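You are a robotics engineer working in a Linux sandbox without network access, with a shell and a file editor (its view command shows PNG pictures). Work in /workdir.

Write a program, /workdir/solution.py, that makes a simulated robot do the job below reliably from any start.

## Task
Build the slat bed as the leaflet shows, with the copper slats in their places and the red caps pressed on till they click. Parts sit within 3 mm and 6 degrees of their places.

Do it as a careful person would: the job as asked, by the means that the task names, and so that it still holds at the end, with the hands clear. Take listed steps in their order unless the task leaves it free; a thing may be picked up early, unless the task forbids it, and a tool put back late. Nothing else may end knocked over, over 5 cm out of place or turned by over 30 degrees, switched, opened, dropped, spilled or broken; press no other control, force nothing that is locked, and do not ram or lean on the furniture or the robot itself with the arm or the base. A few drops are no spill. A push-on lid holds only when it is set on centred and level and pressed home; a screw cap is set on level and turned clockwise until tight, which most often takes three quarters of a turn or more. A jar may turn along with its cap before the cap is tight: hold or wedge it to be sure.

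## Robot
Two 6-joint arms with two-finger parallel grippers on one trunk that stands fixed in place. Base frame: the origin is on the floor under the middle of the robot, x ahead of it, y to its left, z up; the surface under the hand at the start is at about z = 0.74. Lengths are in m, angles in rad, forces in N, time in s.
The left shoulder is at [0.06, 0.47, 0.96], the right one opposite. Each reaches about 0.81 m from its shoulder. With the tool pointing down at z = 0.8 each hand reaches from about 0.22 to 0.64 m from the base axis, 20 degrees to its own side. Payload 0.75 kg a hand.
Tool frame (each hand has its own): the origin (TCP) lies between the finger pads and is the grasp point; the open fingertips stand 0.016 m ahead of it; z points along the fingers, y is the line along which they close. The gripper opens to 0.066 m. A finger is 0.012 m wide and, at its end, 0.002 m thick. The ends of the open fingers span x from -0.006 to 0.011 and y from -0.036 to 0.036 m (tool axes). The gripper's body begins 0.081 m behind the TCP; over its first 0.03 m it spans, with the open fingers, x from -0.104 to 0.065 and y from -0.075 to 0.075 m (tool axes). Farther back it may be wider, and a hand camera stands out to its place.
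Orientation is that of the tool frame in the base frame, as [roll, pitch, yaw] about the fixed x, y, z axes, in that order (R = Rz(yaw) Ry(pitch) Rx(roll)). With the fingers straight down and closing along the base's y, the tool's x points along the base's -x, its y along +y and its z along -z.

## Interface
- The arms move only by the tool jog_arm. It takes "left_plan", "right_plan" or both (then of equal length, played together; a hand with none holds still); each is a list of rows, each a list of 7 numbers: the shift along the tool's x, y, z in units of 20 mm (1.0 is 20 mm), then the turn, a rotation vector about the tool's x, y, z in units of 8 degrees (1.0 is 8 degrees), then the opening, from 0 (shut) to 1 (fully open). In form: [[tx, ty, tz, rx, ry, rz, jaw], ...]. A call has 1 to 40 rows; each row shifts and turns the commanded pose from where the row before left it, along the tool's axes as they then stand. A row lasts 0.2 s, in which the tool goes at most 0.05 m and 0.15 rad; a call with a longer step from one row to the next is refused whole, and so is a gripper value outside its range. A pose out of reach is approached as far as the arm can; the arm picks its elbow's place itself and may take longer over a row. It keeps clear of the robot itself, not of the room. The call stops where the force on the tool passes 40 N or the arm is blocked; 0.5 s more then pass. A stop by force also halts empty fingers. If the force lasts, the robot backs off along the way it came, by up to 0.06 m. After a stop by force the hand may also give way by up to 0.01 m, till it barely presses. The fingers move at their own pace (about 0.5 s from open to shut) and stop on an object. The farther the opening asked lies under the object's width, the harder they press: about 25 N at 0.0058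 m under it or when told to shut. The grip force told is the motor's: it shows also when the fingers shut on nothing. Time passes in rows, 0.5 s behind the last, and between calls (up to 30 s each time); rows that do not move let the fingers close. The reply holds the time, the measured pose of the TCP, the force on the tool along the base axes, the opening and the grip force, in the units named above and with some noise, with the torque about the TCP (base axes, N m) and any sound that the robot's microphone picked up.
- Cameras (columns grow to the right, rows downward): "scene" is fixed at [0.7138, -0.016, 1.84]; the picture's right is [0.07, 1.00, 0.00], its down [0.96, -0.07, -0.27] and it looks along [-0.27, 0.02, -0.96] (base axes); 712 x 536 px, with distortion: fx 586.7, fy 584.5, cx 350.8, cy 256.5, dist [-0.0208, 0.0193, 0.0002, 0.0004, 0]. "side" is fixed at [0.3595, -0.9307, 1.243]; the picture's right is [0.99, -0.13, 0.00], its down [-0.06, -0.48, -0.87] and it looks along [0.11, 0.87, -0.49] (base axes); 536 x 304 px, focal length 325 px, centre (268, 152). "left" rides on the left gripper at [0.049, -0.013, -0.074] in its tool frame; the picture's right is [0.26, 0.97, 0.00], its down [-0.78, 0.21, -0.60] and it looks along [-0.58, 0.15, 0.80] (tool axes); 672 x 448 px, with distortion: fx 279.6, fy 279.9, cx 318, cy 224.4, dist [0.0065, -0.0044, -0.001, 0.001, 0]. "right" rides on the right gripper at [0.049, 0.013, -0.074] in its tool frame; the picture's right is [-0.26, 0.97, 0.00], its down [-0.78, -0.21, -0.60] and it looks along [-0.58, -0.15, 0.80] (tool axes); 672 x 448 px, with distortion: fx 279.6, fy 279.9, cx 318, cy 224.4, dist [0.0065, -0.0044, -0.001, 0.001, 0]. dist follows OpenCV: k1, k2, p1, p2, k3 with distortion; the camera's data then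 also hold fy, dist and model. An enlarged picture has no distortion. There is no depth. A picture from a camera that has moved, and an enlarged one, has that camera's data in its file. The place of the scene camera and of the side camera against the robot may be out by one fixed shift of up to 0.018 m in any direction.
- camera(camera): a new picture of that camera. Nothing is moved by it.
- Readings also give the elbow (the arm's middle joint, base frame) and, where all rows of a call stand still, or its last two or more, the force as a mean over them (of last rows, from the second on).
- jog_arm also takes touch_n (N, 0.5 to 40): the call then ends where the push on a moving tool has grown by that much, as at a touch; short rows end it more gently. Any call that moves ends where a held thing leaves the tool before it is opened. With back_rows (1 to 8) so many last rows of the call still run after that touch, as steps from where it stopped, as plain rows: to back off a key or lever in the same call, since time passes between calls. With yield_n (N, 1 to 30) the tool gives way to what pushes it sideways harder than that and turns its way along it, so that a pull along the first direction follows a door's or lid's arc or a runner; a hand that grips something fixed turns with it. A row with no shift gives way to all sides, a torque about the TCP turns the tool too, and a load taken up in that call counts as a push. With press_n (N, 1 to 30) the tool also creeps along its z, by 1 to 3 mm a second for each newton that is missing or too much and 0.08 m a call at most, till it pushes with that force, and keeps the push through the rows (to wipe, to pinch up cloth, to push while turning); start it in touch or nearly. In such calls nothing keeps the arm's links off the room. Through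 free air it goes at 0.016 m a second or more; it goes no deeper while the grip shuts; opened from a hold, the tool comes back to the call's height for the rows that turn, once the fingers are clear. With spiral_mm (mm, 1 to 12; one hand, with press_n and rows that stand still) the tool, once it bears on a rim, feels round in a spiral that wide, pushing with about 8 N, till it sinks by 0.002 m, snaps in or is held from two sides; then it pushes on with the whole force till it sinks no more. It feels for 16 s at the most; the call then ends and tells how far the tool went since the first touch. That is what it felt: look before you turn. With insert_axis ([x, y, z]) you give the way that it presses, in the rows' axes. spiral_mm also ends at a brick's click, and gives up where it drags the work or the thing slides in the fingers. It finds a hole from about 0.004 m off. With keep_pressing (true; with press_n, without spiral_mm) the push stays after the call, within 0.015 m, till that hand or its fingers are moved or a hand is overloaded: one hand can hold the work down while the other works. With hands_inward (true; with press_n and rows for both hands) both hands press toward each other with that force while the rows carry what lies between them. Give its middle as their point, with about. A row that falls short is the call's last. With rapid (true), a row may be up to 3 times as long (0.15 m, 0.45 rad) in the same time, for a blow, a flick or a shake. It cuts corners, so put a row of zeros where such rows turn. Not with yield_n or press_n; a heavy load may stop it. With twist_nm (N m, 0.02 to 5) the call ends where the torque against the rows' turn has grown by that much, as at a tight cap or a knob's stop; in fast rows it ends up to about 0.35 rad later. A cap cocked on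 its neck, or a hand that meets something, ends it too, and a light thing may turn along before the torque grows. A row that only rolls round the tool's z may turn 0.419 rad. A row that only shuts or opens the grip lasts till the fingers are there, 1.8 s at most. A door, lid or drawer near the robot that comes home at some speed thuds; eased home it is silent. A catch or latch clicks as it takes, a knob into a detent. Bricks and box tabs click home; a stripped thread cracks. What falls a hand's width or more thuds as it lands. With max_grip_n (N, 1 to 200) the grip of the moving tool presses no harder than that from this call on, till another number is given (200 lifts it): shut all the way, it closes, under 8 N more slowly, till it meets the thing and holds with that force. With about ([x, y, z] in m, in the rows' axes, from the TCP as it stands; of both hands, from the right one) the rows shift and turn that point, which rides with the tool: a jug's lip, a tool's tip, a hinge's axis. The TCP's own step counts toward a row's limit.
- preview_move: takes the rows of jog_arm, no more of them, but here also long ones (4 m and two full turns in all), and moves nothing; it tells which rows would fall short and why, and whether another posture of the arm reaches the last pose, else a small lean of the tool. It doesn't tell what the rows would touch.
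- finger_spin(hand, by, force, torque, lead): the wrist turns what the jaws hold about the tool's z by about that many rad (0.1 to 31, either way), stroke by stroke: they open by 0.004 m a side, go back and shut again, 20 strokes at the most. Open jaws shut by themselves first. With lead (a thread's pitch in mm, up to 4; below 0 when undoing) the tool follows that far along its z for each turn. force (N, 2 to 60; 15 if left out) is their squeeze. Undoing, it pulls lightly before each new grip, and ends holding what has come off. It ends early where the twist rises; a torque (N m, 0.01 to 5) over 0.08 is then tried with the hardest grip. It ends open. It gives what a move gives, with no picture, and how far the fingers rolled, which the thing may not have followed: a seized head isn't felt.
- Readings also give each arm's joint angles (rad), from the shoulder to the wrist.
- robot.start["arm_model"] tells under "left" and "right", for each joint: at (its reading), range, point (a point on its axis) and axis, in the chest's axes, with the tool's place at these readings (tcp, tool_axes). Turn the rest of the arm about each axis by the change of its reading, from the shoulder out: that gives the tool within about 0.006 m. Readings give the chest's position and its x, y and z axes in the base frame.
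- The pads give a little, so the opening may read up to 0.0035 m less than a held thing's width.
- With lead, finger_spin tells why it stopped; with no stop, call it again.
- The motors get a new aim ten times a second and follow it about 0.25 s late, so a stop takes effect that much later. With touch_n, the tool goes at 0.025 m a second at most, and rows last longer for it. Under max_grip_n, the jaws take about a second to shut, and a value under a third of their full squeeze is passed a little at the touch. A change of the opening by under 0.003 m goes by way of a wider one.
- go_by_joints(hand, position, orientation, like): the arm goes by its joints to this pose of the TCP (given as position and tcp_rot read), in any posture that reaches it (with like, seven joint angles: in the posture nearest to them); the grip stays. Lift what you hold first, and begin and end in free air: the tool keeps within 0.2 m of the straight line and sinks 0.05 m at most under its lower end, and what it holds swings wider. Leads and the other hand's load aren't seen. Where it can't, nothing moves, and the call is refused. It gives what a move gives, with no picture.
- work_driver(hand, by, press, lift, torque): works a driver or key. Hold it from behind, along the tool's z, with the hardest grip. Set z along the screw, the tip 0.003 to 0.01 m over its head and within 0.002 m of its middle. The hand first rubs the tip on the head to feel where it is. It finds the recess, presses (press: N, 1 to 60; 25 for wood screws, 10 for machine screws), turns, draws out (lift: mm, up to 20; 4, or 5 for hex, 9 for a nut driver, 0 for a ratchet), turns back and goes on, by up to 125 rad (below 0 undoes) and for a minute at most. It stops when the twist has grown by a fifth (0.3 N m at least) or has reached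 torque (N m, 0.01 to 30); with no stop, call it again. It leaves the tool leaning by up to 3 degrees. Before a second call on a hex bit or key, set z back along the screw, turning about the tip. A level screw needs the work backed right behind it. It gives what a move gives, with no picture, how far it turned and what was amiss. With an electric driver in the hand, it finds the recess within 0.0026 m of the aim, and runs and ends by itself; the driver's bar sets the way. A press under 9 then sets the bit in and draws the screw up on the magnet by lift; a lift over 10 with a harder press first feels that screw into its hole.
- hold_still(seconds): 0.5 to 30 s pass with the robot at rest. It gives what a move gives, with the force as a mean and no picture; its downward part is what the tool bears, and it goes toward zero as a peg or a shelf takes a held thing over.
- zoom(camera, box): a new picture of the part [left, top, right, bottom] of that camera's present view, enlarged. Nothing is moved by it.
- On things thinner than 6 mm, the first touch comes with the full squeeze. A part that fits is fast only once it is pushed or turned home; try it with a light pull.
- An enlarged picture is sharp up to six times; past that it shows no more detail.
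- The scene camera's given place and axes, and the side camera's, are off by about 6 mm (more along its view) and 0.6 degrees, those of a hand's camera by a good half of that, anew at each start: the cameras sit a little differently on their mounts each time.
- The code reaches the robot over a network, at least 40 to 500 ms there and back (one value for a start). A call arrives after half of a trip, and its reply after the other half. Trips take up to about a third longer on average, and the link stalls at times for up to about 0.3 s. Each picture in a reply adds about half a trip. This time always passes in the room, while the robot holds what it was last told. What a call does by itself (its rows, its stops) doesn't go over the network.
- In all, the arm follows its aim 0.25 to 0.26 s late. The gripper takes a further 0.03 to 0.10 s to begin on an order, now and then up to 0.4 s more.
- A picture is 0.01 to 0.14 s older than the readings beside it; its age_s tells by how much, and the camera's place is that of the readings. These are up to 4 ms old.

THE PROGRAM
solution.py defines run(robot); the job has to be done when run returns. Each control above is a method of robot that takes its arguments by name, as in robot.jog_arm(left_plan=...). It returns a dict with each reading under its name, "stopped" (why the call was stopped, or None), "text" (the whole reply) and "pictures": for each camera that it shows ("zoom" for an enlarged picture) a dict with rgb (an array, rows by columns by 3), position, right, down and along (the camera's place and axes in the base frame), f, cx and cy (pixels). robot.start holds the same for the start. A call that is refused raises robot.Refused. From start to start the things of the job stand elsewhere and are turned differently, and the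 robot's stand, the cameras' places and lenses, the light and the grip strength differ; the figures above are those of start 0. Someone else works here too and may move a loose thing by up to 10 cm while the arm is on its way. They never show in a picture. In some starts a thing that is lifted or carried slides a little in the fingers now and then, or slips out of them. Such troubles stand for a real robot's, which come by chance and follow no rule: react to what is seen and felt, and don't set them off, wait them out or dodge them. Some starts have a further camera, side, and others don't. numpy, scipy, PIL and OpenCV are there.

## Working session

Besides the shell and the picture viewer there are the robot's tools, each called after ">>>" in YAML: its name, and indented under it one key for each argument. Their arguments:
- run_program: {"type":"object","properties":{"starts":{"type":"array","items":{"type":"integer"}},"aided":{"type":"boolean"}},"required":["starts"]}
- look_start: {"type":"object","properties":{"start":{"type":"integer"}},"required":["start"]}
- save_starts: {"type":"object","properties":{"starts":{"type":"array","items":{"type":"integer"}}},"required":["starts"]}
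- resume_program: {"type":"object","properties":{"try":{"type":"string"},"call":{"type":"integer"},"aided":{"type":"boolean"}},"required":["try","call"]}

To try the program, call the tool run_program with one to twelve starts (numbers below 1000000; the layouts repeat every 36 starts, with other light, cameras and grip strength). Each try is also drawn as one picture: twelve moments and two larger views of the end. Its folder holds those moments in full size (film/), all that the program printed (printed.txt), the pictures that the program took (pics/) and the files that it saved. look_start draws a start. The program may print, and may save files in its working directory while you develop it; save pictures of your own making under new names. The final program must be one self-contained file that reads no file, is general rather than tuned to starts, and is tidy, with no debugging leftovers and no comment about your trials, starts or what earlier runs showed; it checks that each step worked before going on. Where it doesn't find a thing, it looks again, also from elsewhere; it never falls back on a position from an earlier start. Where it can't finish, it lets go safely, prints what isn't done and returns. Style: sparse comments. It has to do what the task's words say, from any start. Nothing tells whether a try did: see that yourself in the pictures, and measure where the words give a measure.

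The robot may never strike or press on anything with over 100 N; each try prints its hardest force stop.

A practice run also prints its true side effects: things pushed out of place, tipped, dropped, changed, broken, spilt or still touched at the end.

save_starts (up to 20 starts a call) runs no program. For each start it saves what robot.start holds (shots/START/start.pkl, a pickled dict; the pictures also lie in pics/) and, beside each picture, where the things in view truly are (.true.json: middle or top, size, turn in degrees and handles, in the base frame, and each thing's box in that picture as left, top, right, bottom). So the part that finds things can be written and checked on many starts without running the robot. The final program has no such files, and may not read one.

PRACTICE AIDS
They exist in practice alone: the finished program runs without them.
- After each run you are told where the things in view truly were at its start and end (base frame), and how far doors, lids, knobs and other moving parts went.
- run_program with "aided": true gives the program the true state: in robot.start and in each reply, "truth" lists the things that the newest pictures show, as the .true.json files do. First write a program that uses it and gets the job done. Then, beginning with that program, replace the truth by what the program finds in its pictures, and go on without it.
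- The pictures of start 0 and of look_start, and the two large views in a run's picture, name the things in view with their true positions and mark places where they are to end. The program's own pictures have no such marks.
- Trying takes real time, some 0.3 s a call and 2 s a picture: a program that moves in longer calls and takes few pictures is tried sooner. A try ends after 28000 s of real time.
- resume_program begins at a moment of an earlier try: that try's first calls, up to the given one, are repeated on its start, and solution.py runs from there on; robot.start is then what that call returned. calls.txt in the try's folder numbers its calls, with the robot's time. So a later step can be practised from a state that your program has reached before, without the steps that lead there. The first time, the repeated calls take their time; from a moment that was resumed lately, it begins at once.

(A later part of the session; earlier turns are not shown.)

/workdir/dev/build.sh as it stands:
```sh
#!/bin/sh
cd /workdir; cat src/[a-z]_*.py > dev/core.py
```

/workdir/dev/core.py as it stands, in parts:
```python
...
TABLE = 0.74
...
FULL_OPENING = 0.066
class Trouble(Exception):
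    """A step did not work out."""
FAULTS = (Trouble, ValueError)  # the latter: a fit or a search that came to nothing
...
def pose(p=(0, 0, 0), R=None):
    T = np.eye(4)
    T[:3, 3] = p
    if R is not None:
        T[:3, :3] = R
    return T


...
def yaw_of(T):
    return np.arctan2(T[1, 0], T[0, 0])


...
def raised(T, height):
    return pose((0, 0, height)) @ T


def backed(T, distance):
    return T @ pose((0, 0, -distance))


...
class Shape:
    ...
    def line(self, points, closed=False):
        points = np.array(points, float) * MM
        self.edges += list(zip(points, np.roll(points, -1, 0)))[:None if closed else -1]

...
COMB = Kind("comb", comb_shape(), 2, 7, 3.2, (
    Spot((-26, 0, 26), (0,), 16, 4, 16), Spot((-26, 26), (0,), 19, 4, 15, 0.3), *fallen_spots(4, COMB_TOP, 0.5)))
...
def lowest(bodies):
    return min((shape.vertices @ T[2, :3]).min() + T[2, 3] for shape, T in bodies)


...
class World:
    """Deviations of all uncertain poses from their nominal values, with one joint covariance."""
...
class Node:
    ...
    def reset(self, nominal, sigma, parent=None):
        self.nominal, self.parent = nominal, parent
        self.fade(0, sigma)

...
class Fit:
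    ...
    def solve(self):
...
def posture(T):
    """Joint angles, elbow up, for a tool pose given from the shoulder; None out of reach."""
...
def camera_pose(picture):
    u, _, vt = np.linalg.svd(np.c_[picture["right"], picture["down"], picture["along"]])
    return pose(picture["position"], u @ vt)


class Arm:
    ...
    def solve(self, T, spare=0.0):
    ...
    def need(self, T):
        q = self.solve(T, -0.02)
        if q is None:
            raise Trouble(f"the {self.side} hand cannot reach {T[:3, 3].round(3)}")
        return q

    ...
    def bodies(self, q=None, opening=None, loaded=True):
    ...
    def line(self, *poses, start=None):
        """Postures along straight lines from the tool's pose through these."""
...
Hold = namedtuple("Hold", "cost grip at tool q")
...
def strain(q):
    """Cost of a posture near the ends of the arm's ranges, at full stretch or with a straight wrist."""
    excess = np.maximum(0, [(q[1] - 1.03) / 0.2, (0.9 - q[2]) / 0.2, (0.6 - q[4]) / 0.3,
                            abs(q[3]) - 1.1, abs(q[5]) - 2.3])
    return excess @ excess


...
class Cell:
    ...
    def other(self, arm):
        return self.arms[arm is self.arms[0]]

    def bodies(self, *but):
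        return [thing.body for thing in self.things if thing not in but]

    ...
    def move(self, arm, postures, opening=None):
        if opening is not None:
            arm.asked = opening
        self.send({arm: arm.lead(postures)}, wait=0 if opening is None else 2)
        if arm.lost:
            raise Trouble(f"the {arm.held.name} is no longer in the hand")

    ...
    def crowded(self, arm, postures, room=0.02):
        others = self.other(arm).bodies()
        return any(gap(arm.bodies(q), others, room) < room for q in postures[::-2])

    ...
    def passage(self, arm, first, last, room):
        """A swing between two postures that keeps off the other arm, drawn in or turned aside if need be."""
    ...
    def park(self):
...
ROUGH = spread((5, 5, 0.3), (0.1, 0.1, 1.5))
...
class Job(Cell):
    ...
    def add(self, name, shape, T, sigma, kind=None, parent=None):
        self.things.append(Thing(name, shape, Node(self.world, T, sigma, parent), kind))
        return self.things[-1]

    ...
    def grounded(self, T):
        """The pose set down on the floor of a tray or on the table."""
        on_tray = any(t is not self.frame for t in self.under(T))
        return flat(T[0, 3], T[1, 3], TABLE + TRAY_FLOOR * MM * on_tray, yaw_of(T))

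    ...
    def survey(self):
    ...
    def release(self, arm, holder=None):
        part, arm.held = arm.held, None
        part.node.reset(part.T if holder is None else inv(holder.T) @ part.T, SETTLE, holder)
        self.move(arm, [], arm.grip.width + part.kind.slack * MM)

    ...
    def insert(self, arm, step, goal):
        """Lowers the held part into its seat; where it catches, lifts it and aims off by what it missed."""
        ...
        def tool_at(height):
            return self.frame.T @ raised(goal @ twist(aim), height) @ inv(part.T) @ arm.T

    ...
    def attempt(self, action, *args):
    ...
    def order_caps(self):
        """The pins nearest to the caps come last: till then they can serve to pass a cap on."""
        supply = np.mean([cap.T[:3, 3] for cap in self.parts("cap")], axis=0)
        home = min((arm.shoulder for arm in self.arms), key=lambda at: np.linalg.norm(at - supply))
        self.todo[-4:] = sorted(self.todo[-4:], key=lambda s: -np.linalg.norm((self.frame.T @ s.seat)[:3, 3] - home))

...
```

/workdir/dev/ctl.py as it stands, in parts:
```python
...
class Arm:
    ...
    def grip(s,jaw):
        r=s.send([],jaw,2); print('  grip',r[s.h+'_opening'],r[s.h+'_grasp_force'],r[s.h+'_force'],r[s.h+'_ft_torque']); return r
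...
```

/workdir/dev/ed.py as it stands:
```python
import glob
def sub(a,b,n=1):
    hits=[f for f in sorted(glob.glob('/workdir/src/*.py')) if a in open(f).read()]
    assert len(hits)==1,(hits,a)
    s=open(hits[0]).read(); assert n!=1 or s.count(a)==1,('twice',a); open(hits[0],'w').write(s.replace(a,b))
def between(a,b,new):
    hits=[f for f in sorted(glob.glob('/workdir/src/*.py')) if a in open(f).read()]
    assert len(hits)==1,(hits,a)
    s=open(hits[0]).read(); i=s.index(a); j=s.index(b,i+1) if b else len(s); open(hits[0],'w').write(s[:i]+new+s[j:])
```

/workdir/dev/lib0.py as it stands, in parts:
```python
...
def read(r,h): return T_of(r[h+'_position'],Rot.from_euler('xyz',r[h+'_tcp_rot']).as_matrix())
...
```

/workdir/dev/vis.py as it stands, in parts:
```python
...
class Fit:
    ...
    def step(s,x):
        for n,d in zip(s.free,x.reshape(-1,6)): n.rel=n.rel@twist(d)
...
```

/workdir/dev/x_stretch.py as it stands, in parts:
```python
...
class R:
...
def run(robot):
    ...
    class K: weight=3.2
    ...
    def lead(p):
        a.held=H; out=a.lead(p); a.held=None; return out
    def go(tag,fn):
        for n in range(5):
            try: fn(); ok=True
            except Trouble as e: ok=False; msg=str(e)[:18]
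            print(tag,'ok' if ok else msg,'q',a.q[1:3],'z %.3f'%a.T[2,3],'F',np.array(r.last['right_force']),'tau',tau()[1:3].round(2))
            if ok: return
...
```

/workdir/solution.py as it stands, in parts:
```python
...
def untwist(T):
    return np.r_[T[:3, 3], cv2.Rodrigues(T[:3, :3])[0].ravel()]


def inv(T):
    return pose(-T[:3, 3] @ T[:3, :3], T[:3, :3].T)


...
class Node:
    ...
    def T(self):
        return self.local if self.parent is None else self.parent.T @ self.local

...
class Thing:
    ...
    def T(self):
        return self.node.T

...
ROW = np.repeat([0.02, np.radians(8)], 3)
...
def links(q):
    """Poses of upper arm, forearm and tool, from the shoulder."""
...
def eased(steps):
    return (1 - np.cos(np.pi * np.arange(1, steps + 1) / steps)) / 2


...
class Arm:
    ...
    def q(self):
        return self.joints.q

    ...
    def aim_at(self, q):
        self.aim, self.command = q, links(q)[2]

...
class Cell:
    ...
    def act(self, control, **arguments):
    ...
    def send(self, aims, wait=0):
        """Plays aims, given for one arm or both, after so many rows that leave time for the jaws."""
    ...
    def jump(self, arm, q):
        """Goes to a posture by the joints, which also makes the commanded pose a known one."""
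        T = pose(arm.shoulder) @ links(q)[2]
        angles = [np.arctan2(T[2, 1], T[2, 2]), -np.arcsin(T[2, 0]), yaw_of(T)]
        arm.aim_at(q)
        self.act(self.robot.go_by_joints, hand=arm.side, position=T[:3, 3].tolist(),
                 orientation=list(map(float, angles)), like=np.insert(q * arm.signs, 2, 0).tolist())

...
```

```bash
cd /workdir && python - <<'E'
s=open('dev/x_stretch.py').read()
i=s.index("    def go(tag,fn)")
s=s[:i]+'''    def go(tag,fn,n=4):
        res=[]
        for _ in range(n):
            try: fn(); res.append('ok'); break
            except Trouble as e: res.append('S%s@%.2f'%((re.findall(r'row (\\d+)',str(e)) or [''])[0],a.q[2]))
        print(tag,' '.join(res),'q',a.q[1:3],'z %.3f'%a.T[2,3],'F',np.array(r.last['right_force']))
    def lin(q,n): return [a.q+(q-a.q)*s for s in eased(n)]
    q0=a.q.copy()
    def P(e,up=0.25): return q0+(0,-up-0.55*(e-0.54),e-0.54,0,-0.45*(e-0.54),0)
    def normal(q,n=7): c.send({a:lead(lin(q,n))})
    def plain(q,n=7): c.send({a:[a.aim+(q-(0,.025,.007,0,0,0)-a.aim)*s for s in eased(n)]})
    def sharp(q): c.send({a:[q-(0,.04,0,0,0,0)]})
    go('sharp up',lambda:sharp(P(0.54)))
    go('sharp in',lambda:sharp(P(1.0)),6)
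    go('joints',lambda:c.jump(a,P(1.3)))
    for load in ('comb','none'):
        for e in (1.0,1.3,0.85,1.1,0.75,1.0,0.65,0.9):
            go(f'{load} normal {e}',lambda:normal(P(e)),2)
        go('joints',lambda:c.jump(a,P(0.6)))
        go(load+' plain .9',lambda:plain(P(0.9)))
        go('joints',lambda:c.jump(a,P(1.2)))
        if load=='comb':
            a.asked=0.03; K.weight=0; c.send({a:[]},wait=3)
'''
open('dev/x_stretch.py','w').write(s)
E
cp dev/x_stretch.py solution.py
```

```text
(no output)
```

>>> resume_program:
  try: "050_start3030"
  call: 171

```text
start 3030: the program ran to its end; ended at 444 s after 37 calls; force stops 15, the hardest at 40 N; side effects: none; picture: runs/055_start3030/film.png
truly, at the start (base frame, m): slat frame middle [0.547, 0.045, 0.773], turned -142.0 degrees; slag pan middle [0.637, -0.357, 0.755], turned 0.0 degrees; slat comb middle [0.585, -0.167, 0.768], turned 0.0 degrees; slat comb middle [0.585, -0.197, 0.768], turned 0.0 degrees; steel slat middle [0.588, 0.379, 0.769], turned 0.0 degrees; steel slat middle [0.588, 0.353, 0.769], turned 0.0 degrees; copper slat middle [0.587, 0.483, 0.769], turned 0.0 degrees; steel slat middle [0.588, 0.327, 0.769], turned 0.0 degrees; copper slat middle [0.587, 0.457, 0.769], turned 0.0 degrees; copper slat middle [0.588, 0.431, 0.769], turned 0.0 degrees; steel slat middle [0.589, 0.301, 0.769], turned 0.0 degrees; copper slat middle [0.588, 0.405, 0.769], turned 0.0 degrees; steel slat middle [0.589, 0.275, 0.769], turned 0.0 degrees; steel slat middle [0.589, 0.249, 0.769], turned 0.0 degrees; fence middle [0.585, -0.24, 0.763], turned 0.0 degrees; fence middle [0.585, -0.285, 0.763], turned 0.0 degrees
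truly, at the end (base frame, m): slat frame middle [0.458, 0.045, 0.773], turned -141.0 degrees; slag pan middle [0.462, 0.036, 0.757], turned 41.0 degrees; slat comb middle [0.364, 0.038, 0.78], turned 42.0 degrees; slat comb middle [0.585, -0.197, 0.768], turned 0.0 degrees; steel slat middle [0.588, 0.379, 0.769], turned 0.0 degrees; steel slat middle [0.588, 0.353, 0.769], turned 0.0 degrees; copper slat middle [0.587, 0.483, 0.769], turned 0.0 degrees; steel slat middle [0.588, 0.327, 0.769], turned 0.0 degrees; copper slat middle [0.587, 0.457, 0.769], turned 0.0 degrees; copper slat middle [0.588, 0.431, 0.769], turned 0.0 degrees; steel slat middle [0.589, 0.301, 0.769], turned 0.0 degrees; copper slat middle [0.588, 0.405, 0.769], turned 0.0 degrees; steel slat middle [0.589, 0.275, 0.769], turned 0.0 degrees; steel slat middle [0.589, 0.249, 0.769], turned 0.0 degrees; fence middle [0.585, -0.24, 0.763], turned 0.0 degrees; fence middle [0.585, -0.285, 0.763], turned 0.0 degrees
sharp up S3@0.54 S3@0.56 S3@0.55 S3@0.57 q [1.056 0.567] z 0.847 F [ 4.1  7.3 -1. ]
sharp in S3@0.63 S3@0.71 S3@0.75 S3@0.83 S3@0.84 S3@0.90 q [0.95  0.899] z 0.809 F [-1.9 -2.3 -0.3]
joints S@1.03 S@1.12 S@1.18 S@1.22 q [0.773 1.221] z 0.814 F [-5.7 -9.7 -0.6]
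comb normal 1.0 ok q [0.536 0.989] z 1.031 F [ 6.  11.9 -2.9]
comb normal 1.3 ok q [0.368 1.306] z 1.017 F [ 8.  13.2 -1.8]
comb normal 0.85 ok q [0.611 0.86 ] z 1.031 F [ -7.9 -14.5  -8. ]
comb normal 1.1 ok q [0.476 1.108] z 1.025 F [ 8.  15.5 -0.8]
comb normal 0.75 ok q [0.664 0.768] z 1.031 F [ -8.9 -15.3  -8.1]
comb normal 1.0 ok q [0.536 0.999] z 1.028 F [ 9.6 17.5 -0.3]
comb normal 0.65 ok q [0.729 0.646] z 1.032 F [ -8.6 -16.5  -8.8]
comb normal 0.9 ok q [0.587 0.9  ] z 1.032 F [11.2 17.1 -0.3]
joints ok q [0.78  0.634] z 1.002 F [ -9.3 -16.2  -7.6]
comb plain .9 ok q [0.64  0.887] z 1.001 F [11.1 19.1 -0.5]
joints ok q [0.492 1.203] z 0.981 F [ 7.8 13.9 -2.8]
none normal 1.0 ok q [0.551 1.005] z 1.016 F [ -8.1 -11.4  -3.4]
none normal 1.3 ok q [0.395 1.295] z 1.004 F [ 7.  10.6  1.1]
none normal 0.85 ok q [0.637 0.853] z 1.017 F [ -7.4 -12.7  -2.5]
none normal 1.1 ok q [0.501 1.1  ] z 1.012 F [ 7.6 14.   2. ]
none normal 0.75 ok q [0.694 0.745] z 1.019 F [ -8.8 -14.4  -5.4]
none normal 1.0 ok q [0.56  0.991] z 1.015 F [ 9.1 14.6  1.9]
none normal 0.65 ok q [0.739 0.665] z 1.018 F [ -7.7 -14.1  -4.7]
none normal 0.9 ok q [0.609 0.907] z 1.015 F [10.1 16.5  2.9]
joints ok q [0.779 0.621] z 1.007 F [ -8.2 -14.6  -4.4]
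none plain .9 ok q [0.627 0.885] z 1.011 F [ 9.7 16.6  2.8]
joints ok q [0.481 1.201] z 0.988 F [ 7.5 13.   1.2]
```

```bash
cd /workdir && cp dev/final_049.py solution.py; cat runs/055_start3030/printed.txt
```

```text
sharp up S3@0.54 S3@0.56 S3@0.55 S3@0.57 q [1.056 0.567] z 0.847 F [ 4.1  7.3 -1. ]
sharp in S3@0.63 S3@0.71 S3@0.75 S3@0.83 S3@0.84 S3@0.90 q [0.95  0.899] z 0.809 F [-1.9 -2.3 -0.3]
joints S@1.03 S@1.12 S@1.18 S@1.22 q [0.773 1.221] z 0.814 F [-5.7 -9.7 -0.6]
comb normal 1.0 ok q [0.536 0.989] z 1.031 F [ 6.  11.9 -2.9]
comb normal 1.3 ok q [0.368 1.306] z 1.017 F [ 8.  13.2 -1.8]
comb normal 0.85 ok q [0.611 0.86 ] z 1.031 F [ -7.9 -14.5  -8. ]
comb normal 1.1 ok q [0.476 1.108] z 1.025 F [ 8.  15.5 -0.8]
comb normal 0.75 ok q [0.664 0.768] z 1.031 F [ -8.9 -15.3  -8.1]
comb normal 1.0 ok q [0.536 0.999] z 1.028 F [ 9.6 17.5 -0.3]
comb normal 0.65 ok q [0.729 0.646] z 1.032 F [ -8.6 -16.5  -8.8]
comb normal 0.9 ok q [0.587 0.9  ] z 1.032 F [11.2 17.1 -0.3]
joints ok q [0.78  0.634] z 1.002 F [ -9.3 -16.2  -7.6]
comb plain .9 ok q [0.64  0.887] z 1.001 F [11.1 19.1 -0.5]
joints ok q [0.492 1.203] z 0.981 F [ 7.8 13.9 -2.8]
none normal 1.0 ok q [0.551 1.005] z 1.016 F [ -8.1 -11.4  -3.4]
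none normal 1.3 ok q [0.395 1.295] z 1.004 F [ 7.  10.6  1.1]
none normal 0.85 ok q [0.637 0.853] z 1.017 F [ -7.4 -12.7  -2.5]
none normal 1.1 ok q [0.501 1.1  ] z 1.012 F [ 7.6 14.   2. ]
none normal 0.75 ok q [0.694 0.745] z 1.019 F [ -8.8 -14.4  -5.4]
none normal 1.0 ok q [0.56  0.991] z 1.015 F [ 9.1 14.6  1.9]
none normal 0.65 ok q [0.739 0.665] z 1.018 F [ -7.7 -14.1  -4.7]
none normal 0.9 ok q [0.609 0.907] z 1.015 F [10.1 16.5  2.9]
joints ok q [0.779 0.621] z 1.007 F [ -8.2 -14.6  -4.4]
none plain .9 ok q [0.627 0.885] z 1.011 F [ 9.7 16.6  2.8]
joints ok q [0.481 1.201] z 0.988 F [ 7.5 13.   1.2]
```

```bash
cd /workdir && python - <<'E'
s=open('dev/x_stretch.py').read()
i=s.index("    go('sharp up'")
s=s[:i]+'''    def lift(d,n,ramp=0):
        q=a.q+(0,-d,-0.002,0,0,0); aims=lead(lin(q,n))
        c.send({a:(list(np.linspace(a.aim,aims[0],ramp+1)[1:]) if ramp else [])+aims})
    def lift2(d,n):
        c.send({a:[a.aim+(0,-d*s,0,0,0,0) for s in eased(n)]})
    go('lift only shoulder aim',lambda:lift2(0.3,10),3)
    if a.T[2,3]<0.95: go('lift ramp',lambda:lift(0.25,12,5),3)
    if a.T[2,3]<0.95: go('lift slow',lambda:lift(0.25,30,5),5)
    go('in',lambda:normal(P(1.0)),4)
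    go('sharp at 1.0',lambda:sharp(P(1.0,0.45)),2)
    for e in (0.8,0.68,0.6,0.54,0.48):
        go(f'normal {e} low',lambda:normal(P(e,0.06)),2)
        go(f'   up',lambda:normal(P(e-0.02,0.1),4),2)
        go(f'   down',lambda:normal(P(e+0.02,0.06),4),2)
        go(f'   in',lambda:normal(P(e+0.15,0.06),4),2)
        if a.q[2]<e+0.1:
            go('   lift only shoulder aim',lambda:lift2(0.3,10),3)
            go('   in',lambda:normal(P(1.0)),3)
'''
open('dev/x_stretch.py','w').write(s)
E
cp dev/x_stretch.py solution.py
```

```text
(no output)
```

>>> resume_program:
  try: "050_start3030"
  call: 171

```text
start 3030: the program ran to its end; ended at 490 s after 68 calls; force stops 57, the hardest at 40 N; side effects: sb comb0 is still touched; picture: runs/056_start3030/film.png
truly, at the start (base frame, m): slat frame middle [0.547, 0.045, 0.773], turned -142.0 degrees; slag pan middle [0.637, -0.357, 0.755], turned 0.0 degrees; slat comb middle [0.585, -0.167, 0.768], turned 0.0 degrees; slat comb middle [0.585, -0.197, 0.768], turned 0.0 degrees; steel slat middle [0.588, 0.379, 0.769], turned 0.0 degrees; steel slat middle [0.588, 0.353, 0.769], turned 0.0 degrees; copper slat middle [0.587, 0.483, 0.769], turned 0.0 degrees; steel slat middle [0.588, 0.327, 0.769], turned 0.0 degrees; copper slat middle [0.587, 0.457, 0.769], turned 0.0 degrees; copper slat middle [0.588, 0.431, 0.769], turned 0.0 degrees; steel slat middle [0.589, 0.301, 0.769], turned 0.0 degrees; copper slat middle [0.588, 0.405, 0.769], turned 0.0 degrees; steel slat middle [0.589, 0.275, 0.769], turned 0.0 degrees; steel slat middle [0.589, 0.249, 0.769], turned 0.0 degrees; fence middle [0.585, -0.24, 0.763], turned 0.0 degrees; fence middle [0.585, -0.285, 0.763], turned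 0.0 degrees
truly, at the end (base frame, m): slat frame middle [0.458, 0.045, 0.773], turned -142.0 degrees; slag pan middle [0.457, 0.044, 0.757], turned 38.0 degrees; slat comb middle [0.408, 0.071, 0.863], turned 39.0 degrees; slat comb middle [0.585, -0.197, 0.768], turned 0.0 degrees; steel slat middle [0.588, 0.379, 0.769], turned 0.0 degrees; steel slat middle [0.588, 0.353, 0.769], turned 0.0 degrees; copper slat middle [0.587, 0.483, 0.769], turned 0.0 degrees; steel slat middle [0.588, 0.327, 0.769], turned 0.0 degrees; copper slat middle [0.587, 0.457, 0.769], turned 0.0 degrees; copper slat middle [0.588, 0.431, 0.769], turned 0.0 degrees; steel slat middle [0.589, 0.301, 0.769], turned 0.0 degrees; copper slat middle [0.588, 0.405, 0.769], turned 0.0 degrees; steel slat middle [0.589, 0.275, 0.769], turned 0.0 degrees; steel slat middle [0.589, 0.249, 0.769], turned 0.0 degrees; fence middle [0.585, -0.24, 0.763], turned 0.0 degrees; fence middle [0.585, -0.285, 0.763], turned 0.0 degrees
lift only shoulder aim S6@0.54 S6@0.54 S5@0.55 q [1.056 0.552] z 0.853 F [-4.7 -8.8 -3.2]
lift ramp S6@0.61 S8@0.62 S9@0.63 q [1.05  0.628] z 0.831 F [ 4.9  8.8 -1.7]
lift slow S10@0.64 S10@0.65 S11@0.65 S12@0.66 S12@0.67 q [1.042 0.672] z 0.822 F [ 5.3  8.3 -1.8]
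in S3@0.69 S3@0.71 S3@0.73 S3@0.75 q [1.021 0.754] z 0.810 F [ -8.2 -13.8  -2.8]
sharp at 1.0 S3@0.77 S3@0.81 q [0.997 0.808] z 0.808 F [ 2.5  4.2 -1.4]
normal 0.8 low S5@0.79 S3@0.81 q [0.989 0.808] z 0.812 F [ 3.8  6.2 -1.8]
   up S5@0.79 S5@0.78 q [0.975 0.781] z 0.829 F [ 4.9  7.8 -2.8]
   down S3@0.80 S4@0.81 q [0.972 0.806] z 0.824 F [ 5.3  8.4 -1.8]
   in S3@0.84 S4@0.86 q [0.962 0.859] z 0.814 F [-5.1 -8.2 -6. ]
   lift only shoulder aim ok q [0.693 0.838] z 0.987 F [11.2 19.6 -0.7]
   in ok q [0.534 0.971] z 1.038 F [10.3 16.6  0.2]
normal 0.68 low ok q [0.899 0.65 ] z 0.921 F [ -6.2 -11.2  -2.4]
   up ok q [0.871 0.628] z 0.947 F [14.5 22.9 -1.3]
   down ok q [0.894 0.672] z 0.917 F [2.8 5.2 0. ]
   in S4@0.71 S3@0.74 q [0.893 0.741] z 0.895 F [ -6.7 -12.5  -5.4]
   lift only shoulder aim S5@0.73 S5@0.74 S5@0.75 q [0.88 0.75] z 0.900 F [ 3.4  5.1 -0.6]
   in S3@0.76 S3@0.81 S3@0.82 q [0.87  0.822] z 0.882 F [ -5.8 -10.7  -4.8]
normal 0.6 low ok q [0.946 0.578] z 0.915 F [-10.5 -17.6  -5. ]
   up ok q [0.942 0.562] z 0.923 F [ 7.7 13.5 -9.4]
   down ok q [0.947 0.599] z 0.908 F [ 4.5  7.8 -0.7]
   in S3@0.62 S3@0.66 q [0.948 0.658] z 0.887 F [-1.7 -4.3 -4.4]
   lift only shoulder aim S6@0.66 S5@0.66 S5@0.68 q [0.941 0.677] z 0.885 F [ 4.9  7.7 -1.3]
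   in S3@0.72 S3@0.76 S3@0.77 q [0.937 0.773] z 0.856 F [-5.6 -9.2 -4.4]
normal 0.54 low ok q [0.986 0.501] z 0.915 F [-10.3 -17.9  -5.5]
   up S5@0.50 S4@0.50 q [0.995 0.502] z 0.909 F [ 6.5  9.7 -0.5]
   down S5@0.52 S4@0.58 q [1.003 0.581] z 0.877 F [-0.4 -2.3 -3.9]
   in S3@0.61 S3@0.64 q [1.005 0.638] z 0.858 F [-2.4 -3.8 -3.4]
   lift only shoulder aim S5@0.64 S5@0.64 S5@0.66 q [1.003 0.658] z 0.853 F [-3.5 -5.5 -3.6]
   in S3@0.68 S3@0.71 S3@0.72 q [1.002 0.723] z 0.832 F [ -9.2 -15.9  -3.1]
normal 0.48 low ok q [1.018 0.46 ] z 0.908 F [-10.  -16.5  -4.5]
   up S5@0.49 ok q [0.967 0.439] z 0.949 F [ 4.2  6.5 -6.3]
   down ok q [0.991 0.494] z 0.914 F [2.1 4.4 0.3]
   in S3@0.53 S3@0.58 q [1.    0.585] z 0.879 F [-0.2 -0.5 -1.9]
```

```bash
cd /workdir && cp dev/final_049.py solution.py
```

```text
(no output)
```

```bash
cd /workdir && python - <<'E'
s=open('dev/x_stretch.py').read()
i=s.index("    def lift(d,n")
s=s[:i]+'''    def send(aims,**k):
        rows=a.rows(aims)+[[0]*6]*2
        c.act(r.jog_arm,right_plan=[x+[0] for x in rows],**k)
    def lift(d=0.3,e=0,n=8,**k): send([a.aim+(0,-d*s,-e*s,0,0,0) for s in eased(n)],**k)
    def first(e=0.1,d=0.3):
        send([a.aim+(0,-d*s,-e*min(1,t),0,0,0) for s,t in zip(np.r_[0,eased(8)],np.linspace(.15,1.5,9))])
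    def bounce():
        b=a.aim.copy(); send([b+(0,x,y,0,0,0) for x,y in ((.03,-.02),(.04,-.04),(0,-.06),(-.06,-.08),(-.13,-.1),(-.2,-.1),(-.26,-.1),(-.3,-.1))])
    def swingy():
        b=a.aim.copy(); send([b+(-0.3*s,-.3*t,0,0,0,0) for s,t in zip(eased(10),np.r_[0,0,eased(8)])])
    def rapid():
        T=links(a.aim)[2]; row=(untwist(inv(T)@links(a.aim+(0,-.2,0,0,0,0))[2])/ROW).round(2)
        a.aim_at(a.aim+(0,-.2,0,0,0,0)); c.act(r.jog_arm,right_plan=[row.tolist()+[0]]+[[0]*7]*2,rapid=True)
    V={'yield':lambda:lift(yield_n=30),'elbow first':first,'bounce':bounce,'both':lambda:lift(e=0.12),'plain':lift}
    for tag,fn in V.items():
        for e in (0.56,0.62,0.7):
            go(f'{tag} from {a.q[2]:.2f}',fn,1)
            try: normal(P(e,0.03))
            except Trouble: print('   (stop on the way back)')
'''
open('dev/x_stretch.py','w').write(s)
E
cp dev/x_stretch.py solution.py
```

```text
(no output)
```

>>> resume_program:
  try: "050_start3030"
  call: 171

```text
start 3030: the program ran to its end; ended at 420 s after 30 calls; force stops 31, the hardest at 40 N; side effects: sb comb0 is still touched; picture: runs/057_start3030/film.png
truly, at the start (base frame, m): slat frame middle [0.547, 0.045, 0.773], turned -142.0 degrees; slag pan middle [0.637, -0.357, 0.755], turned 0.0 degrees; slat comb middle [0.585, -0.167, 0.768], turned 0.0 degrees; slat comb middle [0.585, -0.197, 0.768], turned 0.0 degrees; steel slat middle [0.588, 0.379, 0.769], turned 0.0 degrees; steel slat middle [0.588, 0.353, 0.769], turned 0.0 degrees; copper slat middle [0.587, 0.483, 0.769], turned 0.0 degrees; steel slat middle [0.588, 0.327, 0.769], turned 0.0 degrees; copper slat middle [0.587, 0.457, 0.769], turned 0.0 degrees; copper slat middle [0.588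, 0.431, 0.769], turned 0.0 degrees; steel slat middle [0.589, 0.301, 0.769], turned 0.0 degrees; copper slat middle [0.588, 0.405, 0.769], turned 0.0 degrees; steel slat middle [0.589, 0.275, 0.769], turned 0.0 degrees; steel slat middle [0.589, 0.249, 0.769], turned 0.0 degrees; fence middle [0.585, -0.24, 0.763], turned 0.0 degrees; fence middle [0.585, -0.285, 0.763], turned 0.0 degrees
truly, at the end (base frame, m): slat frame middle [0.458, 0.045, 0.773], turned -142.0 degrees; slag pan middle [0.457, 0.044, 0.757], turned 38.0 degrees; slat comb middle [0.403, 0.072, 0.788], turned 39.0 degrees; slat comb middle [0.585, -0.197, 0.768], turned 0.0 degrees; steel slat middle [0.588, 0.379, 0.769], turned 0.0 degrees; steel slat middle [0.588, 0.353, 0.769], turned 0.0 degrees; copper slat middle [0.587, 0.483, 0.769], turned 0.0 degrees; steel slat middle [0.588, 0.327, 0.769], turned 0.0 degrees; copper slat middle [0.587, 0.457, 0.769], turned 0.0 degrees; copper slat middle [0.588, 0.431, 0.769], turned 0.0 degrees; steel slat middle [0.589, 0.301, 0.769], turned 0.0 degrees; copper slat middle [0.588, 0.405, 0.769], turned 0.0 degrees; steel slat middle [0.589, 0.275, 0.769], turned 0.0 degrees; steel slat middle [0.589, 0.249, 0.769], turned 0.0 degrees; fence middle [0.585, -0.24, 0.763], turned 0.0 degrees; fence middle [0.585, -0.285, 0.763], turned 0.0 degrees
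yield from 0.54 S5@0.55 q [1.057 0.551] z 0.853 F [ 2.8  3.5 -2.5]
   (stop on the way back)
yield from 0.54 S5@0.55 q [1.052 0.553] z 0.855 F [ 6.4 10.6 -2.7]
   (stop on the way back)
yield from 0.55 S5@0.56 q [1.052 0.565] z 0.851 F [ 3.   4.  -1.7]
   (stop on the way back)
elbow first from 0.58 S6@0.58 q [1.051 0.578] z 0.849 F [ 4.   6.1 -2. ]
   (stop on the way back)
elbow first from 0.56 S5@0.54 q [1.046 0.544] z 0.864 F [ 4.6  9.4 -1.6]
   (stop on the way back)
elbow first from 0.55 S7@0.46 q [1.026 0.458] z 0.907 F [ 1.   0.8 -2.5]
   (stop on the way back)
bounce from 0.53 S7@0.49 q [1.055 0.485] z 0.881 F [ 3.   4.  -0.8]
   (stop on the way back)
bounce from 0.51 S6@0.45 q [1.101 0.447] z 0.865 F [ 4.9  9.  -2.5]
   (stop on the way back)
bounce from 0.47 S6@0.45 q [1.145 0.454] z 0.833 F [ 4.8  8.9 -3.3]
   (stop on the way back)
both from 0.47 S5@0.48 q [1.158 0.482] z 0.815 F [ 5.8  9.9 -3.2]
   (stop on the way back)
both from 0.50 S5@0.44 q [1.148 0.443] z 0.835 F [ 1.3  1.8 -1.9]
   (stop on the way back)
both from 0.50 S5@0.45 q [1.162 0.445] z 0.825 F [-1.4 -2.6 -0.3]
   (stop on the way back)
plain from 0.51 S5@0.50 q [1.165 0.497] z 0.806 F [-3.4 -6.   0.1]
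   (stop on the way back)
plain from 0.50 S5@0.52 q [1.157 0.515] z 0.805 F [5.5 9.6 0.6]
   (stop on the way back)
plain from 0.51 S5@0.50 q [1.155 0.505] z 0.808 F [ 5.6  9.3 -1.7]
   (stop on the way back)
```

```bash
cd /workdir && cp dev/final_049.py solution.py
```

```text
(no output)
```

```bash
cd /workdir && cat > dev/t81.py <<'E'
import sys,glob,json,pickle; sys.path.insert(0,'/workdir/dev')
from core import *
st=json.load(open(glob.glob(sys.argv[1]+'/pics/000_right.json')[0]))
s0=pickle.load(open('shots/0/start.pkl','rb')); w=World()
def mount(side):
    a=Arm(w,s0,side); return a.camera.local,a.shoulder
M={s:mount(s) for s in('left','right')}
for f in sorted(glob.glob(sys.argv[1]+'/pics/*_right.json')):
    T=camera_pose(json.load(open(f)))@inv(M['right'][0]); q=posture(pose(-M['right'][1])@T)
    print(f[-14:-11],(T[:3,3]*1e3).round(),'lean %.0f'%np.degrees(np.arccos(-T[2,2])),q[1:3].round(2) if q is not None else None)
E
python dev/t81.py runs/050_start3030 | tail -17
```

```text
069 [434. -41. 865.] lean 2 [0.86 0.87]
092 [345. -42. 866.] lean 4 [0.61 1.32]
094 [ 612. -393.  870.] lean 22 [0.57 1.44]
114 [475.  20. 784.] lean 21 [1.02 0.89]
119 [476.  22. 774.] lean 22 [1.03 0.89]
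125 [476.  19. 786.] lean 22 [1.01 0.9 ]
130 [476.  19. 773.] lean 22 [1.03 0.89]
135 [467.  14. 872.] lean 22 [0.84 0.93]
138 [ 546. -165.  868.] lean 29 [0.61 1.4 ]
147 [418.  90. 837.] lean 29 [0.96 0.85]
152 [419.  90. 812.] lean 30 [1.   0.87]
158 [420.  90. 842.] lean 33 [0.92 0.95]
163 [419.  90. 811.] lean 33 [0.96 0.97]
168 [418.  91. 840.] lean 29 [0.97 0.83]
174 [419.  92. 814.] lean 29 [1.   0.84]
179 [417.  90. 840.] lean 24 [1.05 0.64]
184 [420.  90. 814.] lean 23 [1.09 0.64]
```

```bash
cd /workdir && PYTHONPATH=dev python - <<'E'
from ed import sub
sub('''        self.held, self.grip, self.busy = None, None, False
''','''        self.held, self.grip, self.busy = None, None, False
        self.stalls = 0         # moves in a row that were stopped
''')
sub('''def holds(arm, kind, T, choice):''','''def overreach(q, kind):
    """Cost of holding a heavy part far out, where the friction of lifting it can read as an overload."""
    return 15 * max(0, kind.weight - 2) * max(0, 0.87 - q[2])


def holds(arm, kind, T, choice):''')
sub('''            if q is not None and all(arm.solve(P, 0.02) is not None for P in (raised(tool, 0.05), backed(tool, 0.035))):
                out.append(Hold(grip.cost + strain(q) + 6 * tool[2, 1] ** 2, grip, at, tool, q))
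''','''            above = None if q is None else arm.solve(raised(tool, 0.05), 0.02)
            if above is not None and arm.solve(backed(tool, 0.035), 0.02) is not None:
                cost = grip.cost + strain(q) + overreach(above, kind) + 6 * tool[2, 1] ** 2
                out.append(Hold(cost, grip, at, tool, q))
''')
sub('''        for i in range(0, count, 40):
            self.act(self.robot.jog_arm, **{name: plan[i:i + 40] for name, plan in plans.items()})
''','''        for arm in aims:
            arm.stalls += 1
        for i in range(0, count, 40):
            self.act(self.robot.jog_arm, **{name: plan[i:i + 40] for name, plan in plans.items()})
        for arm in aims:
            arm.stalls = 0
''')
sub('''        path = self.passage(arm, first, q, 0.02) or self.passage(arm, first, q, 0.008)
''','''        least = 0.003 if self.crowded(arm, [first], 0.01) else 0.008
        path = self.passage(arm, first, q, 0.02) or self.passage(arm, first, q, least)
''')
sub('''        hover, engaged = step.entry + 0.014, max(0, step.entry - step.depth)
''','''        def burden():
            q = arm.need(tool_at(hover))
            return strain(q) + overreach(q, step.kind)

        hover, engaged = step.entry + 0.014, max(0, step.entry - step.depth)
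''')
sub('''        part.homes.append((goal, self.frame.node))
        for tries''','''        part.homes.append((goal, self.frame.node))
        bearable = burden() + 2
        for tries''')
sub('''            self.move(arm, arm.line(raised(arm.T, 0.01), tool_at(hover)))
''','''            if burden() > bearable:
                raise Trouble(f"the {part.name} has turned in the fingers")
            self.move(arm, arm.line(raised(arm.T, 0.01), tool_at(hover)))
''')
sub('''    def put(self, part, T):''','''    def unload(self, arm):
        """Sinks the arm from its shoulder until what it holds bears on something, and lets go."""
        q = arm.q
        while lowest(arm.bodies(q)) > TABLE + 0.006 and q[1] - arm.q[1] < 0.012:
            q = q + (0, 0.012, 0, 0, -0.012, 0)
            self.move(arm, [q])
        self.release(arm)

    def put(self, part, T):''')
sub('''    def recover(self, afresh=False):
        """Frees the hands after a step went wrong, and makes sure of the frame and the part in question.

        afresh: a part that came from the table or a tray's floor is put back, to be gripped anew."""
        for arm in self.arms:
            arm.busy = False
            if arm.lost:
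                arm.held.node.reset(self.grounded(arm.held.T), ROUGH)
                arm.held = None
        for arm in self.arms:
            if not arm.held and arm.asked < FULL_OPENING:
                self.move(arm, [], min(FULL_OPENING, max(arm.asked, arm.opening + 0.007)))
        self.park()
''','''    def free_hands(self):
        """Opens the empty hands and draws them back from the other; an arm that cannot lift its part sheds it."""
        for arm in self.arms:
            arm.busy = False
            if arm.lost:
                arm.held.node.reset(self.grounded(arm.held.T), ROUGH)
                arm.held = None
        for arm in self.arms:
            if arm.held and arm.stalls > 3:
                self.unload(arm)
            if not arm.held and arm.asked < FULL_OPENING:
                self.move(arm, [], min(FULL_OPENING, max(arm.asked, arm.opening + 0.007)))
            back = backed(arm.T, 0.07)
            if not arm.held and self.crowded(arm, [arm.q], 0.012) and arm.solve(back) is not None:
                self.move(arm, arm.line(back))

    def recover(self, afresh=False):
        """Frees the hands after a step went wrong, and makes sure of the frame and the part in question.

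        afresh: a part that came from the table or a tray's floor is put back, to be gripped anew."""
        self.free_hands()
        self.park()
''')
sub('''        for arm in self.arms:
            arm.busy = False
            with contextlib.suppress(*FAULTS):
                if arm.held:
                    part,''','''        with contextlib.suppress(*FAULTS):
            self.free_hands()
        for arm in self.arms:
            with contextlib.suppress(*FAULTS):
                if arm.held:
                    part,''')
sub('''        for arm in self.arms:
            with contextlib.suppress(*FAULTS):
                if arm.held:
                    self.release(arm)
''','''        for arm, action in itertools.product(self.arms, (self.unload, self.release)):
            with contextlib.suppress(*FAULTS):
                if arm.held:
                    action(arm)
''')
E
sh dev/build.sh; diff dev/final_049.py dev/core.py | grep -c '^[<>]'; grep -n "^def gap" -A22 dev/core.py; grep -n "^def lowest" -A4 dev/core.py; awk 'length>120' dev/core.py
(FAST=1 E=0.85 python dev/dry.py > dev/dry_new.txt 2>&1 &)
```

```text
58
403:def gap(these, those, limit=0.02):
404-    """Least distance, up to the limit, between two lists of (shape, pose)."""
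405-    for (a, A), (b, B) in itertools.product(these, those):
406-        box = carry(inv(A) @ B, b.box)
407-        if (box.min(0) < a.high + limit).all() and (box.max(0) > a.low - limit).all():
408-            limit = min(distance_to(a, A, carry(B, b.skin), limit), distance_to(b, B, carry(A, a.skin), limit))
409-            if limit <= 0:
410-                break
411-    return limit
412-
413-
414-def overlap(body, others):
415-    """Share of a body's skin that lies inside other bodies, their floors apart."""
416-    points = carry(body[1], body[0].skin)
417-    inside = np.any([depths(shape, carry(inv(T), points)) < 0 for shape, T in others], axis=0)
418-    return np.mean(inside & (points[:, 2] > TABLE + 0.012))
419-
420-
421-def lowest(bodies):
422-    return min((shape.vertices @ T[2, :3]).min() + T[2, 3] for shape, T in bodies)
423-
424-
425-def hidden(eye, points, bodies):
421:def lowest(bodies):
422-    return min((shape.vertices @ T[2, :3]).min() + T[2, 3] for shape, T in bodies)
423-
424-
425-def hidden(eye, points, bodies):
```

```bash
cd /workdir && PYTHONPATH=dev python - <<'E'
from ed import sub
sub("q[1] - arm.q[1] < 0.012:","q[1] - arm.q[1] < 0.025:")
sub("if arm.held and arm.stalls > 3:","if arm.held and arm.stalls > 3 and arm.T[0, 3] > self.edge:")
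E
sh dev/build.sh
cat > dev/x_fix.py <<'E'
import sys
sys.path.insert(0, '/workdir/dev')
import wrap
from core import *
def main(job):
    done=set(); og=Job.grasp; oi=Job.inspect; of=Job.fit
    def grasp(s,arm,thing,turn,grip):
        if s.other(arm).held is thing and 'ho' not in done:
            done.add('ho'); om=arm.miss; arm.miss=lambda *a:(1,1)
            try: return og(s,arm,thing,turn,grip)
            finally: del arm.miss; print('INJECT handover miss',wrap.N[0])
        return og(s,arm,thing,turn,grip)
    def inspect(s,arm,part):
        oi(s,arm,part)
        if part.kind is COMB and arm.held and len(s.todo)==17 and 'stall' not in done and abs(np.sin(2*yaw_of(s.frame.T)))>0.6:
            done.add('stall'); arm.stalls=5; print('INJECT stall',wrap.N[0]); raise Trouble('injected')
    Job.grasp=grasp; Job.inspect=inspect
    job.survey()
    for arm in job.arms: job.attempt(job.calibrate,arm)
    job.attempt(job.find_caps); job.attempt(job.place_frame); job.order_caps()
    while len(job.todo)>15:
        job.attempt(job.fit,job.todo[0]); job.todo.pop(0)
    job.attempt(job.park)
def run(robot): wrap.run(robot,main)
E
cp dev/x_fix.py solution.py; sleep 120; cat dev/dry_new.txt | sed 's/ sl:[a-z+]*[0-9]*//g; s/ fe:[a-z+]*[0-9]*//g; s/ ca:[a-z+]*[0-9]*//g; s/ :[a-z+]*[0-9]*//g; s/ pa:[a-z+]*[0-9]*//g'
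```

```text
 0 ok ho0 R1 (398 4 -144) co:inse+81 
 1 ok ho6 R1 (466 -63 -87) 
 2 ok ho1 R1 (406 11 1) co:inse+82 co:pois84 
 3 ok ho0 R0 (402 -43 -174) co:inse+81 
 4 ok ho2 R1 (443 37 180) co:pois79 
 5 ok ho0 R1 (362 21 85) co:trav68 
 6 ok ho0 R2 (447 35 -142) 
 7 ok ho2 R1 (441 25 -178) co:pois77 co:inse+84 
 8 ok ho2 R1 (413 19 0) co:inse+84 
 9 ok ho2 R1 (401 27 -3) co:pois74 
10 ok ho2 R1 (398 16 -3) 
11 ok ho5 R0 (402 -92 -92) 
12 ok ho1 R1 (438 10 -171) co:inse+78 
13 ok ho2 R1 (406 16 177) co:pois82 
14 ok ho7 R0 (475 -101 -93) 
15 ok ho2 R1 (404 26 175) co:pois75 
16 ok ho0 R1 (420 -0 16) co:pois76 co:inse+82 
17 ok ho1 R1 (369 2 -90) co:inse+82 
18 ok ho8 R0 (487 -104 -86) co:inse+79 
19 ok ho5 R0 (442 -102 -7) 
20 ok ho1 R1 (374 34 -89) co:watc74 co:inse+81 
21 ok ho6 R0 (411 -18 -28) co:pois78 co:gras81 
22 ok ho6 R0 (441 -100 167) 
23 ok ho4 R0 (421 -92 172) 
```

>>> run_program:
  starts: [3030,3035,3102]

```text
start 3030: the program ran to its end; ended at 596 s after 226 calls; force stops 0; side effects: none; picture: runs/058_start3030/film.png
truly, at the start (base frame, m): slat frame middle [0.547, 0.045, 0.773], turned -142.0 degrees; slag pan middle [0.637, -0.357, 0.755], turned 0.0 degrees; slat comb middle [0.585, -0.167, 0.768], turned 0.0 degrees; slat comb middle [0.585, -0.197, 0.768], turned 0.0 degrees; steel slat middle [0.588, 0.379, 0.769], turned 0.0 degrees; steel slat middle [0.588, 0.353, 0.769], turned 0.0 degrees; copper slat middle [0.587, 0.483, 0.769], turned 0.0 degrees; steel slat middle [0.588, 0.327, 0.769], turned 0.0 degrees; copper slat middle [0.587, 0.457, 0.769], turned 0.0 degrees; copper slat middle [0.588, 0.431, 0.769], turned 0.0 degrees; steel slat middle [0.589, 0.301, 0.769], turned 0.0 degrees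; copper slat middle [0.588, 0.405, 0.769], turned 0.0 degrees; steel slat middle [0.589, 0.275, 0.769], turned 0.0 degrees; steel slat middle [0.589, 0.249, 0.769], turned 0.0 degrees; fence middle [0.585, -0.24, 0.763], turned 0.0 degrees; fence middle [0.585, -0.285, 0.763], turned 0.0 degrees
truly, at the end (base frame, m): slat frame middle [0.458, 0.046, 0.773], turned -142.0 degrees; slag pan middle [0.458, 0.046, 0.757], turned 38.0 degrees; slat comb middle [0.424, 0.088, 0.768], turned 38.0 degrees; slat comb middle [0.491, 0.004, 0.769], turned 38.0 degrees; steel slat middle [0.588, 0.379, 0.769], turned 0.0 degrees; steel slat middle [0.588, 0.353, 0.769], turned 0.0 degrees; copper slat middle [0.587, 0.483, 0.769], turned 0.0 degrees; steel slat middle [0.588, 0.327, 0.769], turned 0.0 degrees; copper slat middle [0.588, 0.457, 0.769], turned 0.0 degrees; copper slat middle [0.588, 0.431, 0.769], turned 0.0 degrees; steel slat middle [0.589, 0.301, 0.769], turned 0.0 degrees; copper slat middle [0.406, 0.006, 0.79], turned -52.0 degrees; steel slat middle [0.589, 0.275, 0.769], turned 0.0 degrees; steel slat middle [0.589, 0.249, 0.769], turned 0.0 degrees; fence middle [0.585, -0.24, 0.763], turned 0.0 degrees; fence middle [0.585, -0.285, 0.763], turned 0.0 degrees
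[77] T: the fingers do not get down to the pan
INJECT stall 145
[145] T: injected
calls 226 sim 596s real 435s todo 15

start 3035: the program ran to its end; ended at 527 s after 210 calls; force stops 0; side effects: none; picture: runs/058_start3035/film.png
truly, at the start (base frame, m): slat frame middle [0.512, -0.102, 0.773], turned -92.0 degrees; slag pan middle [0.554, -0.516, 0.755], turned -4.0 degrees; slat comb middle [0.515, -0.323, 0.768], turned -4.0 degrees; slat comb middle [0.513, -0.353, 0.768], turned -4.0 degrees; steel slat middle [0.538, 0.238, 0.769], turned 10.0 degrees; steel slat middle [0.543, 0.213, 0.769], turned 10.0 degrees; copper slat middle [0.52, 0.341, 0.769], turned 10.0 degrees; steel slat middle [0.547, 0.187, 0.769], turned 10.0 degrees; copper slat middle [0.525, 0.315, 0.769], turned 10.0 degrees; copper slat middle [0.529, 0.289, 0.769], turned 10.0 degrees; steel slat middle [0.552, 0.161, 0.769], turned 10.0 degrees; copper slat middle [0.534, 0.264, 0.769], turned 10.0 degrees; steel slat middle [0.556, 0.136, 0.769], turned 10.0 degrees; steel slat middle [0.561, 0.11, 0.769], turned 10.0 degrees; fence middle [0.51, -0.396, 0.763], turned -4.0 degrees; fence middle [0.507, -0.441, 0.763], turned -4.0 degrees
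truly, at the end (base frame, m): slat frame middle [0.403, -0.092, 0.773], turned -92.0 degrees; slag pan middle [0.402, -0.091, 0.757], turned 88.0 degrees; slat comb middle [0.349, -0.089, 0.768], turned 88.0 degrees; slat comb middle [0.457, -0.093, 0.769], turned 88.0 degrees; steel slat middle [0.538, 0.238, 0.769], turned 10.0 degrees; steel slat middle [0.543, 0.213, 0.769], turned 10.0 degrees; copper slat middle [0.52, 0.341, 0.769], turned 10.0 degrees; steel slat middle [0.547, 0.187, 0.769], turned 10.0 degrees; copper slat middle [0.525, 0.315, 0.769], turned 10.0 degrees; copper slat middle [0.529, 0.289, 0.769], turned 10.0 degrees; steel slat middle [0.552, 0.161, 0.769], turned 10.0 degrees; copper slat middle [0.4, -0.156, 0.79], turned 178.0 degrees; steel slat middle [0.556, 0.136, 0.769], turned 10.0 degrees; steel slat middle [0.561, 0.11, 0.769], turned 10.0 degrees; fence middle [0.51, -0.396, 0.763], turned -4.0 degrees; fence middle [0.507, -0.441, 0.763], turned -4.0 degrees
[171] T: the fingers do not get down to the copper slat
INJECT handover miss 171
calls 210 sim 527s real 407s todo 15

start 3102: the program ran to its end; ended at 536 s after 221 calls; force stops 0; side effects: none; picture: runs/058_start3102/film.png
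truly, at the start (base frame, m): slat frame middle [0.547, 0.045, 0.773], turned -142.0 degrees; slag pan middle [0.637, -0.357, 0.755], turned 0.0 degrees; slat comb middle [0.585, -0.167, 0.768], turned 0.0 degrees; slat comb middle [0.585, -0.197, 0.768], turned 0.0 degrees; steel slat middle [0.588, 0.379, 0.769], turned 0.0 degrees; steel slat middle [0.588, 0.353, 0.769], turned 0.0 degrees; copper slat middle [0.587, 0.483, 0.769], turned 0.0 degrees; steel slat middle [0.588, 0.327, 0.769], turned 0.0 degrees; copper slat middle [0.587, 0.457, 0.769], turned 0.0 degrees; copper slat middle [0.588, 0.431, 0.769], turned 0.0 degrees; steel slat middle [0.589, 0.301, 0.769], turned 0.0 degrees; copper slat middle [0.588, 0.405, 0.769], turned 0.0 degrees; steel slat middle [0.589, 0.275, 0.769], turned 0.0 degrees; steel slat middle [0.589, 0.249, 0.769], turned 0.0 degrees; fence middle [0.585, -0.24, 0.763], turned 0.0 degrees; fence middle [0.585, -0.285, 0.763], turned 0.0 degrees
truly, at the end (base frame, m): slat frame middle [0.457, 0.045, 0.773], turned -142.0 degrees; slag pan middle [0.456, 0.046, 0.757], turned 39.0 degrees; slat comb middle [0.423, 0.087, 0.768], turned 38.0 degrees; slat comb middle [0.49, 0.003, 0.769], turned 38.0 degrees; steel slat middle [0.588, 0.379, 0.769], turned 0.0 degrees; steel slat middle [0.588, 0.353, 0.769], turned 0.0 degrees; copper slat middle [0.587, 0.483, 0.769], turned 0.0 degrees; steel slat middle [0.588, 0.327, 0.769], turned 0.0 degrees; copper slat middle [0.588, 0.457, 0.769], turned 0.0 degrees; copper slat middle [0.588, 0.431, 0.769], turned 0.0 degrees; steel slat middle [0.589, 0.301, 0.769], turned 0.0 degrees; copper slat middle [0.405, 0.005, 0.79], turned -52.0 degrees; steel slat middle [0.589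, 0.275, 0.769], turned 0.0 degrees; steel slat middle [0.589, 0.249, 0.769], turned 0.0 degrees; fence middle [0.585, -0.24, 0.763], turned 0.0 degrees; fence middle [0.585, -0.285, 0.763], turned 0.0 degrees
INJECT stall 131
[131] T: injected
calls 221 sim 536s real 409s todo 15
```

```bash
cd /workdir && cp dev/final_049.py solution.py; cat dev/dry_new.txt | sed 's/ sl:[a-z+]*[0-9]*//g; s/ fe:[a-z+]*[0-9]*//g; s/ ca:[a-z+]*[0-9]*//g; s/ :[a-z+]*[0-9]*//g; s/ pa:[a-z+]*[0-9]*//g' | tail -14
```

```text
22 ok ho6 R0 (441 -100 167) 
23 ok ho4 R0 (421 -92 172) 
24 ok ho0 R1 (423 -13 21) co:pois82 
25 ok ho0 R0 (374 -82 179) 
26 ok ho1 R1 (411 7 179) co:inse+79 
27 ok ho3 R0 (388 -40 -88) 
28 ok ho8 R0 (462 -153 -89) 
29 ok ho2 R1 (411 22 -1) co:inse+83 
30 ok ho6 R0 (421 -95 -89) co:inse+84 
31 ok ho6 R0 (522 -249 -89) co:inse+83 
32 ok ho7 R0 (370 -137 -91)_+80 
33 ok ho0 R1 (418 -18 15) 
34 ok ho6 R1 (463 -83 -90) co:inse+84 
35 ok ho8 R0 (472 -190 -171)_+84 
```

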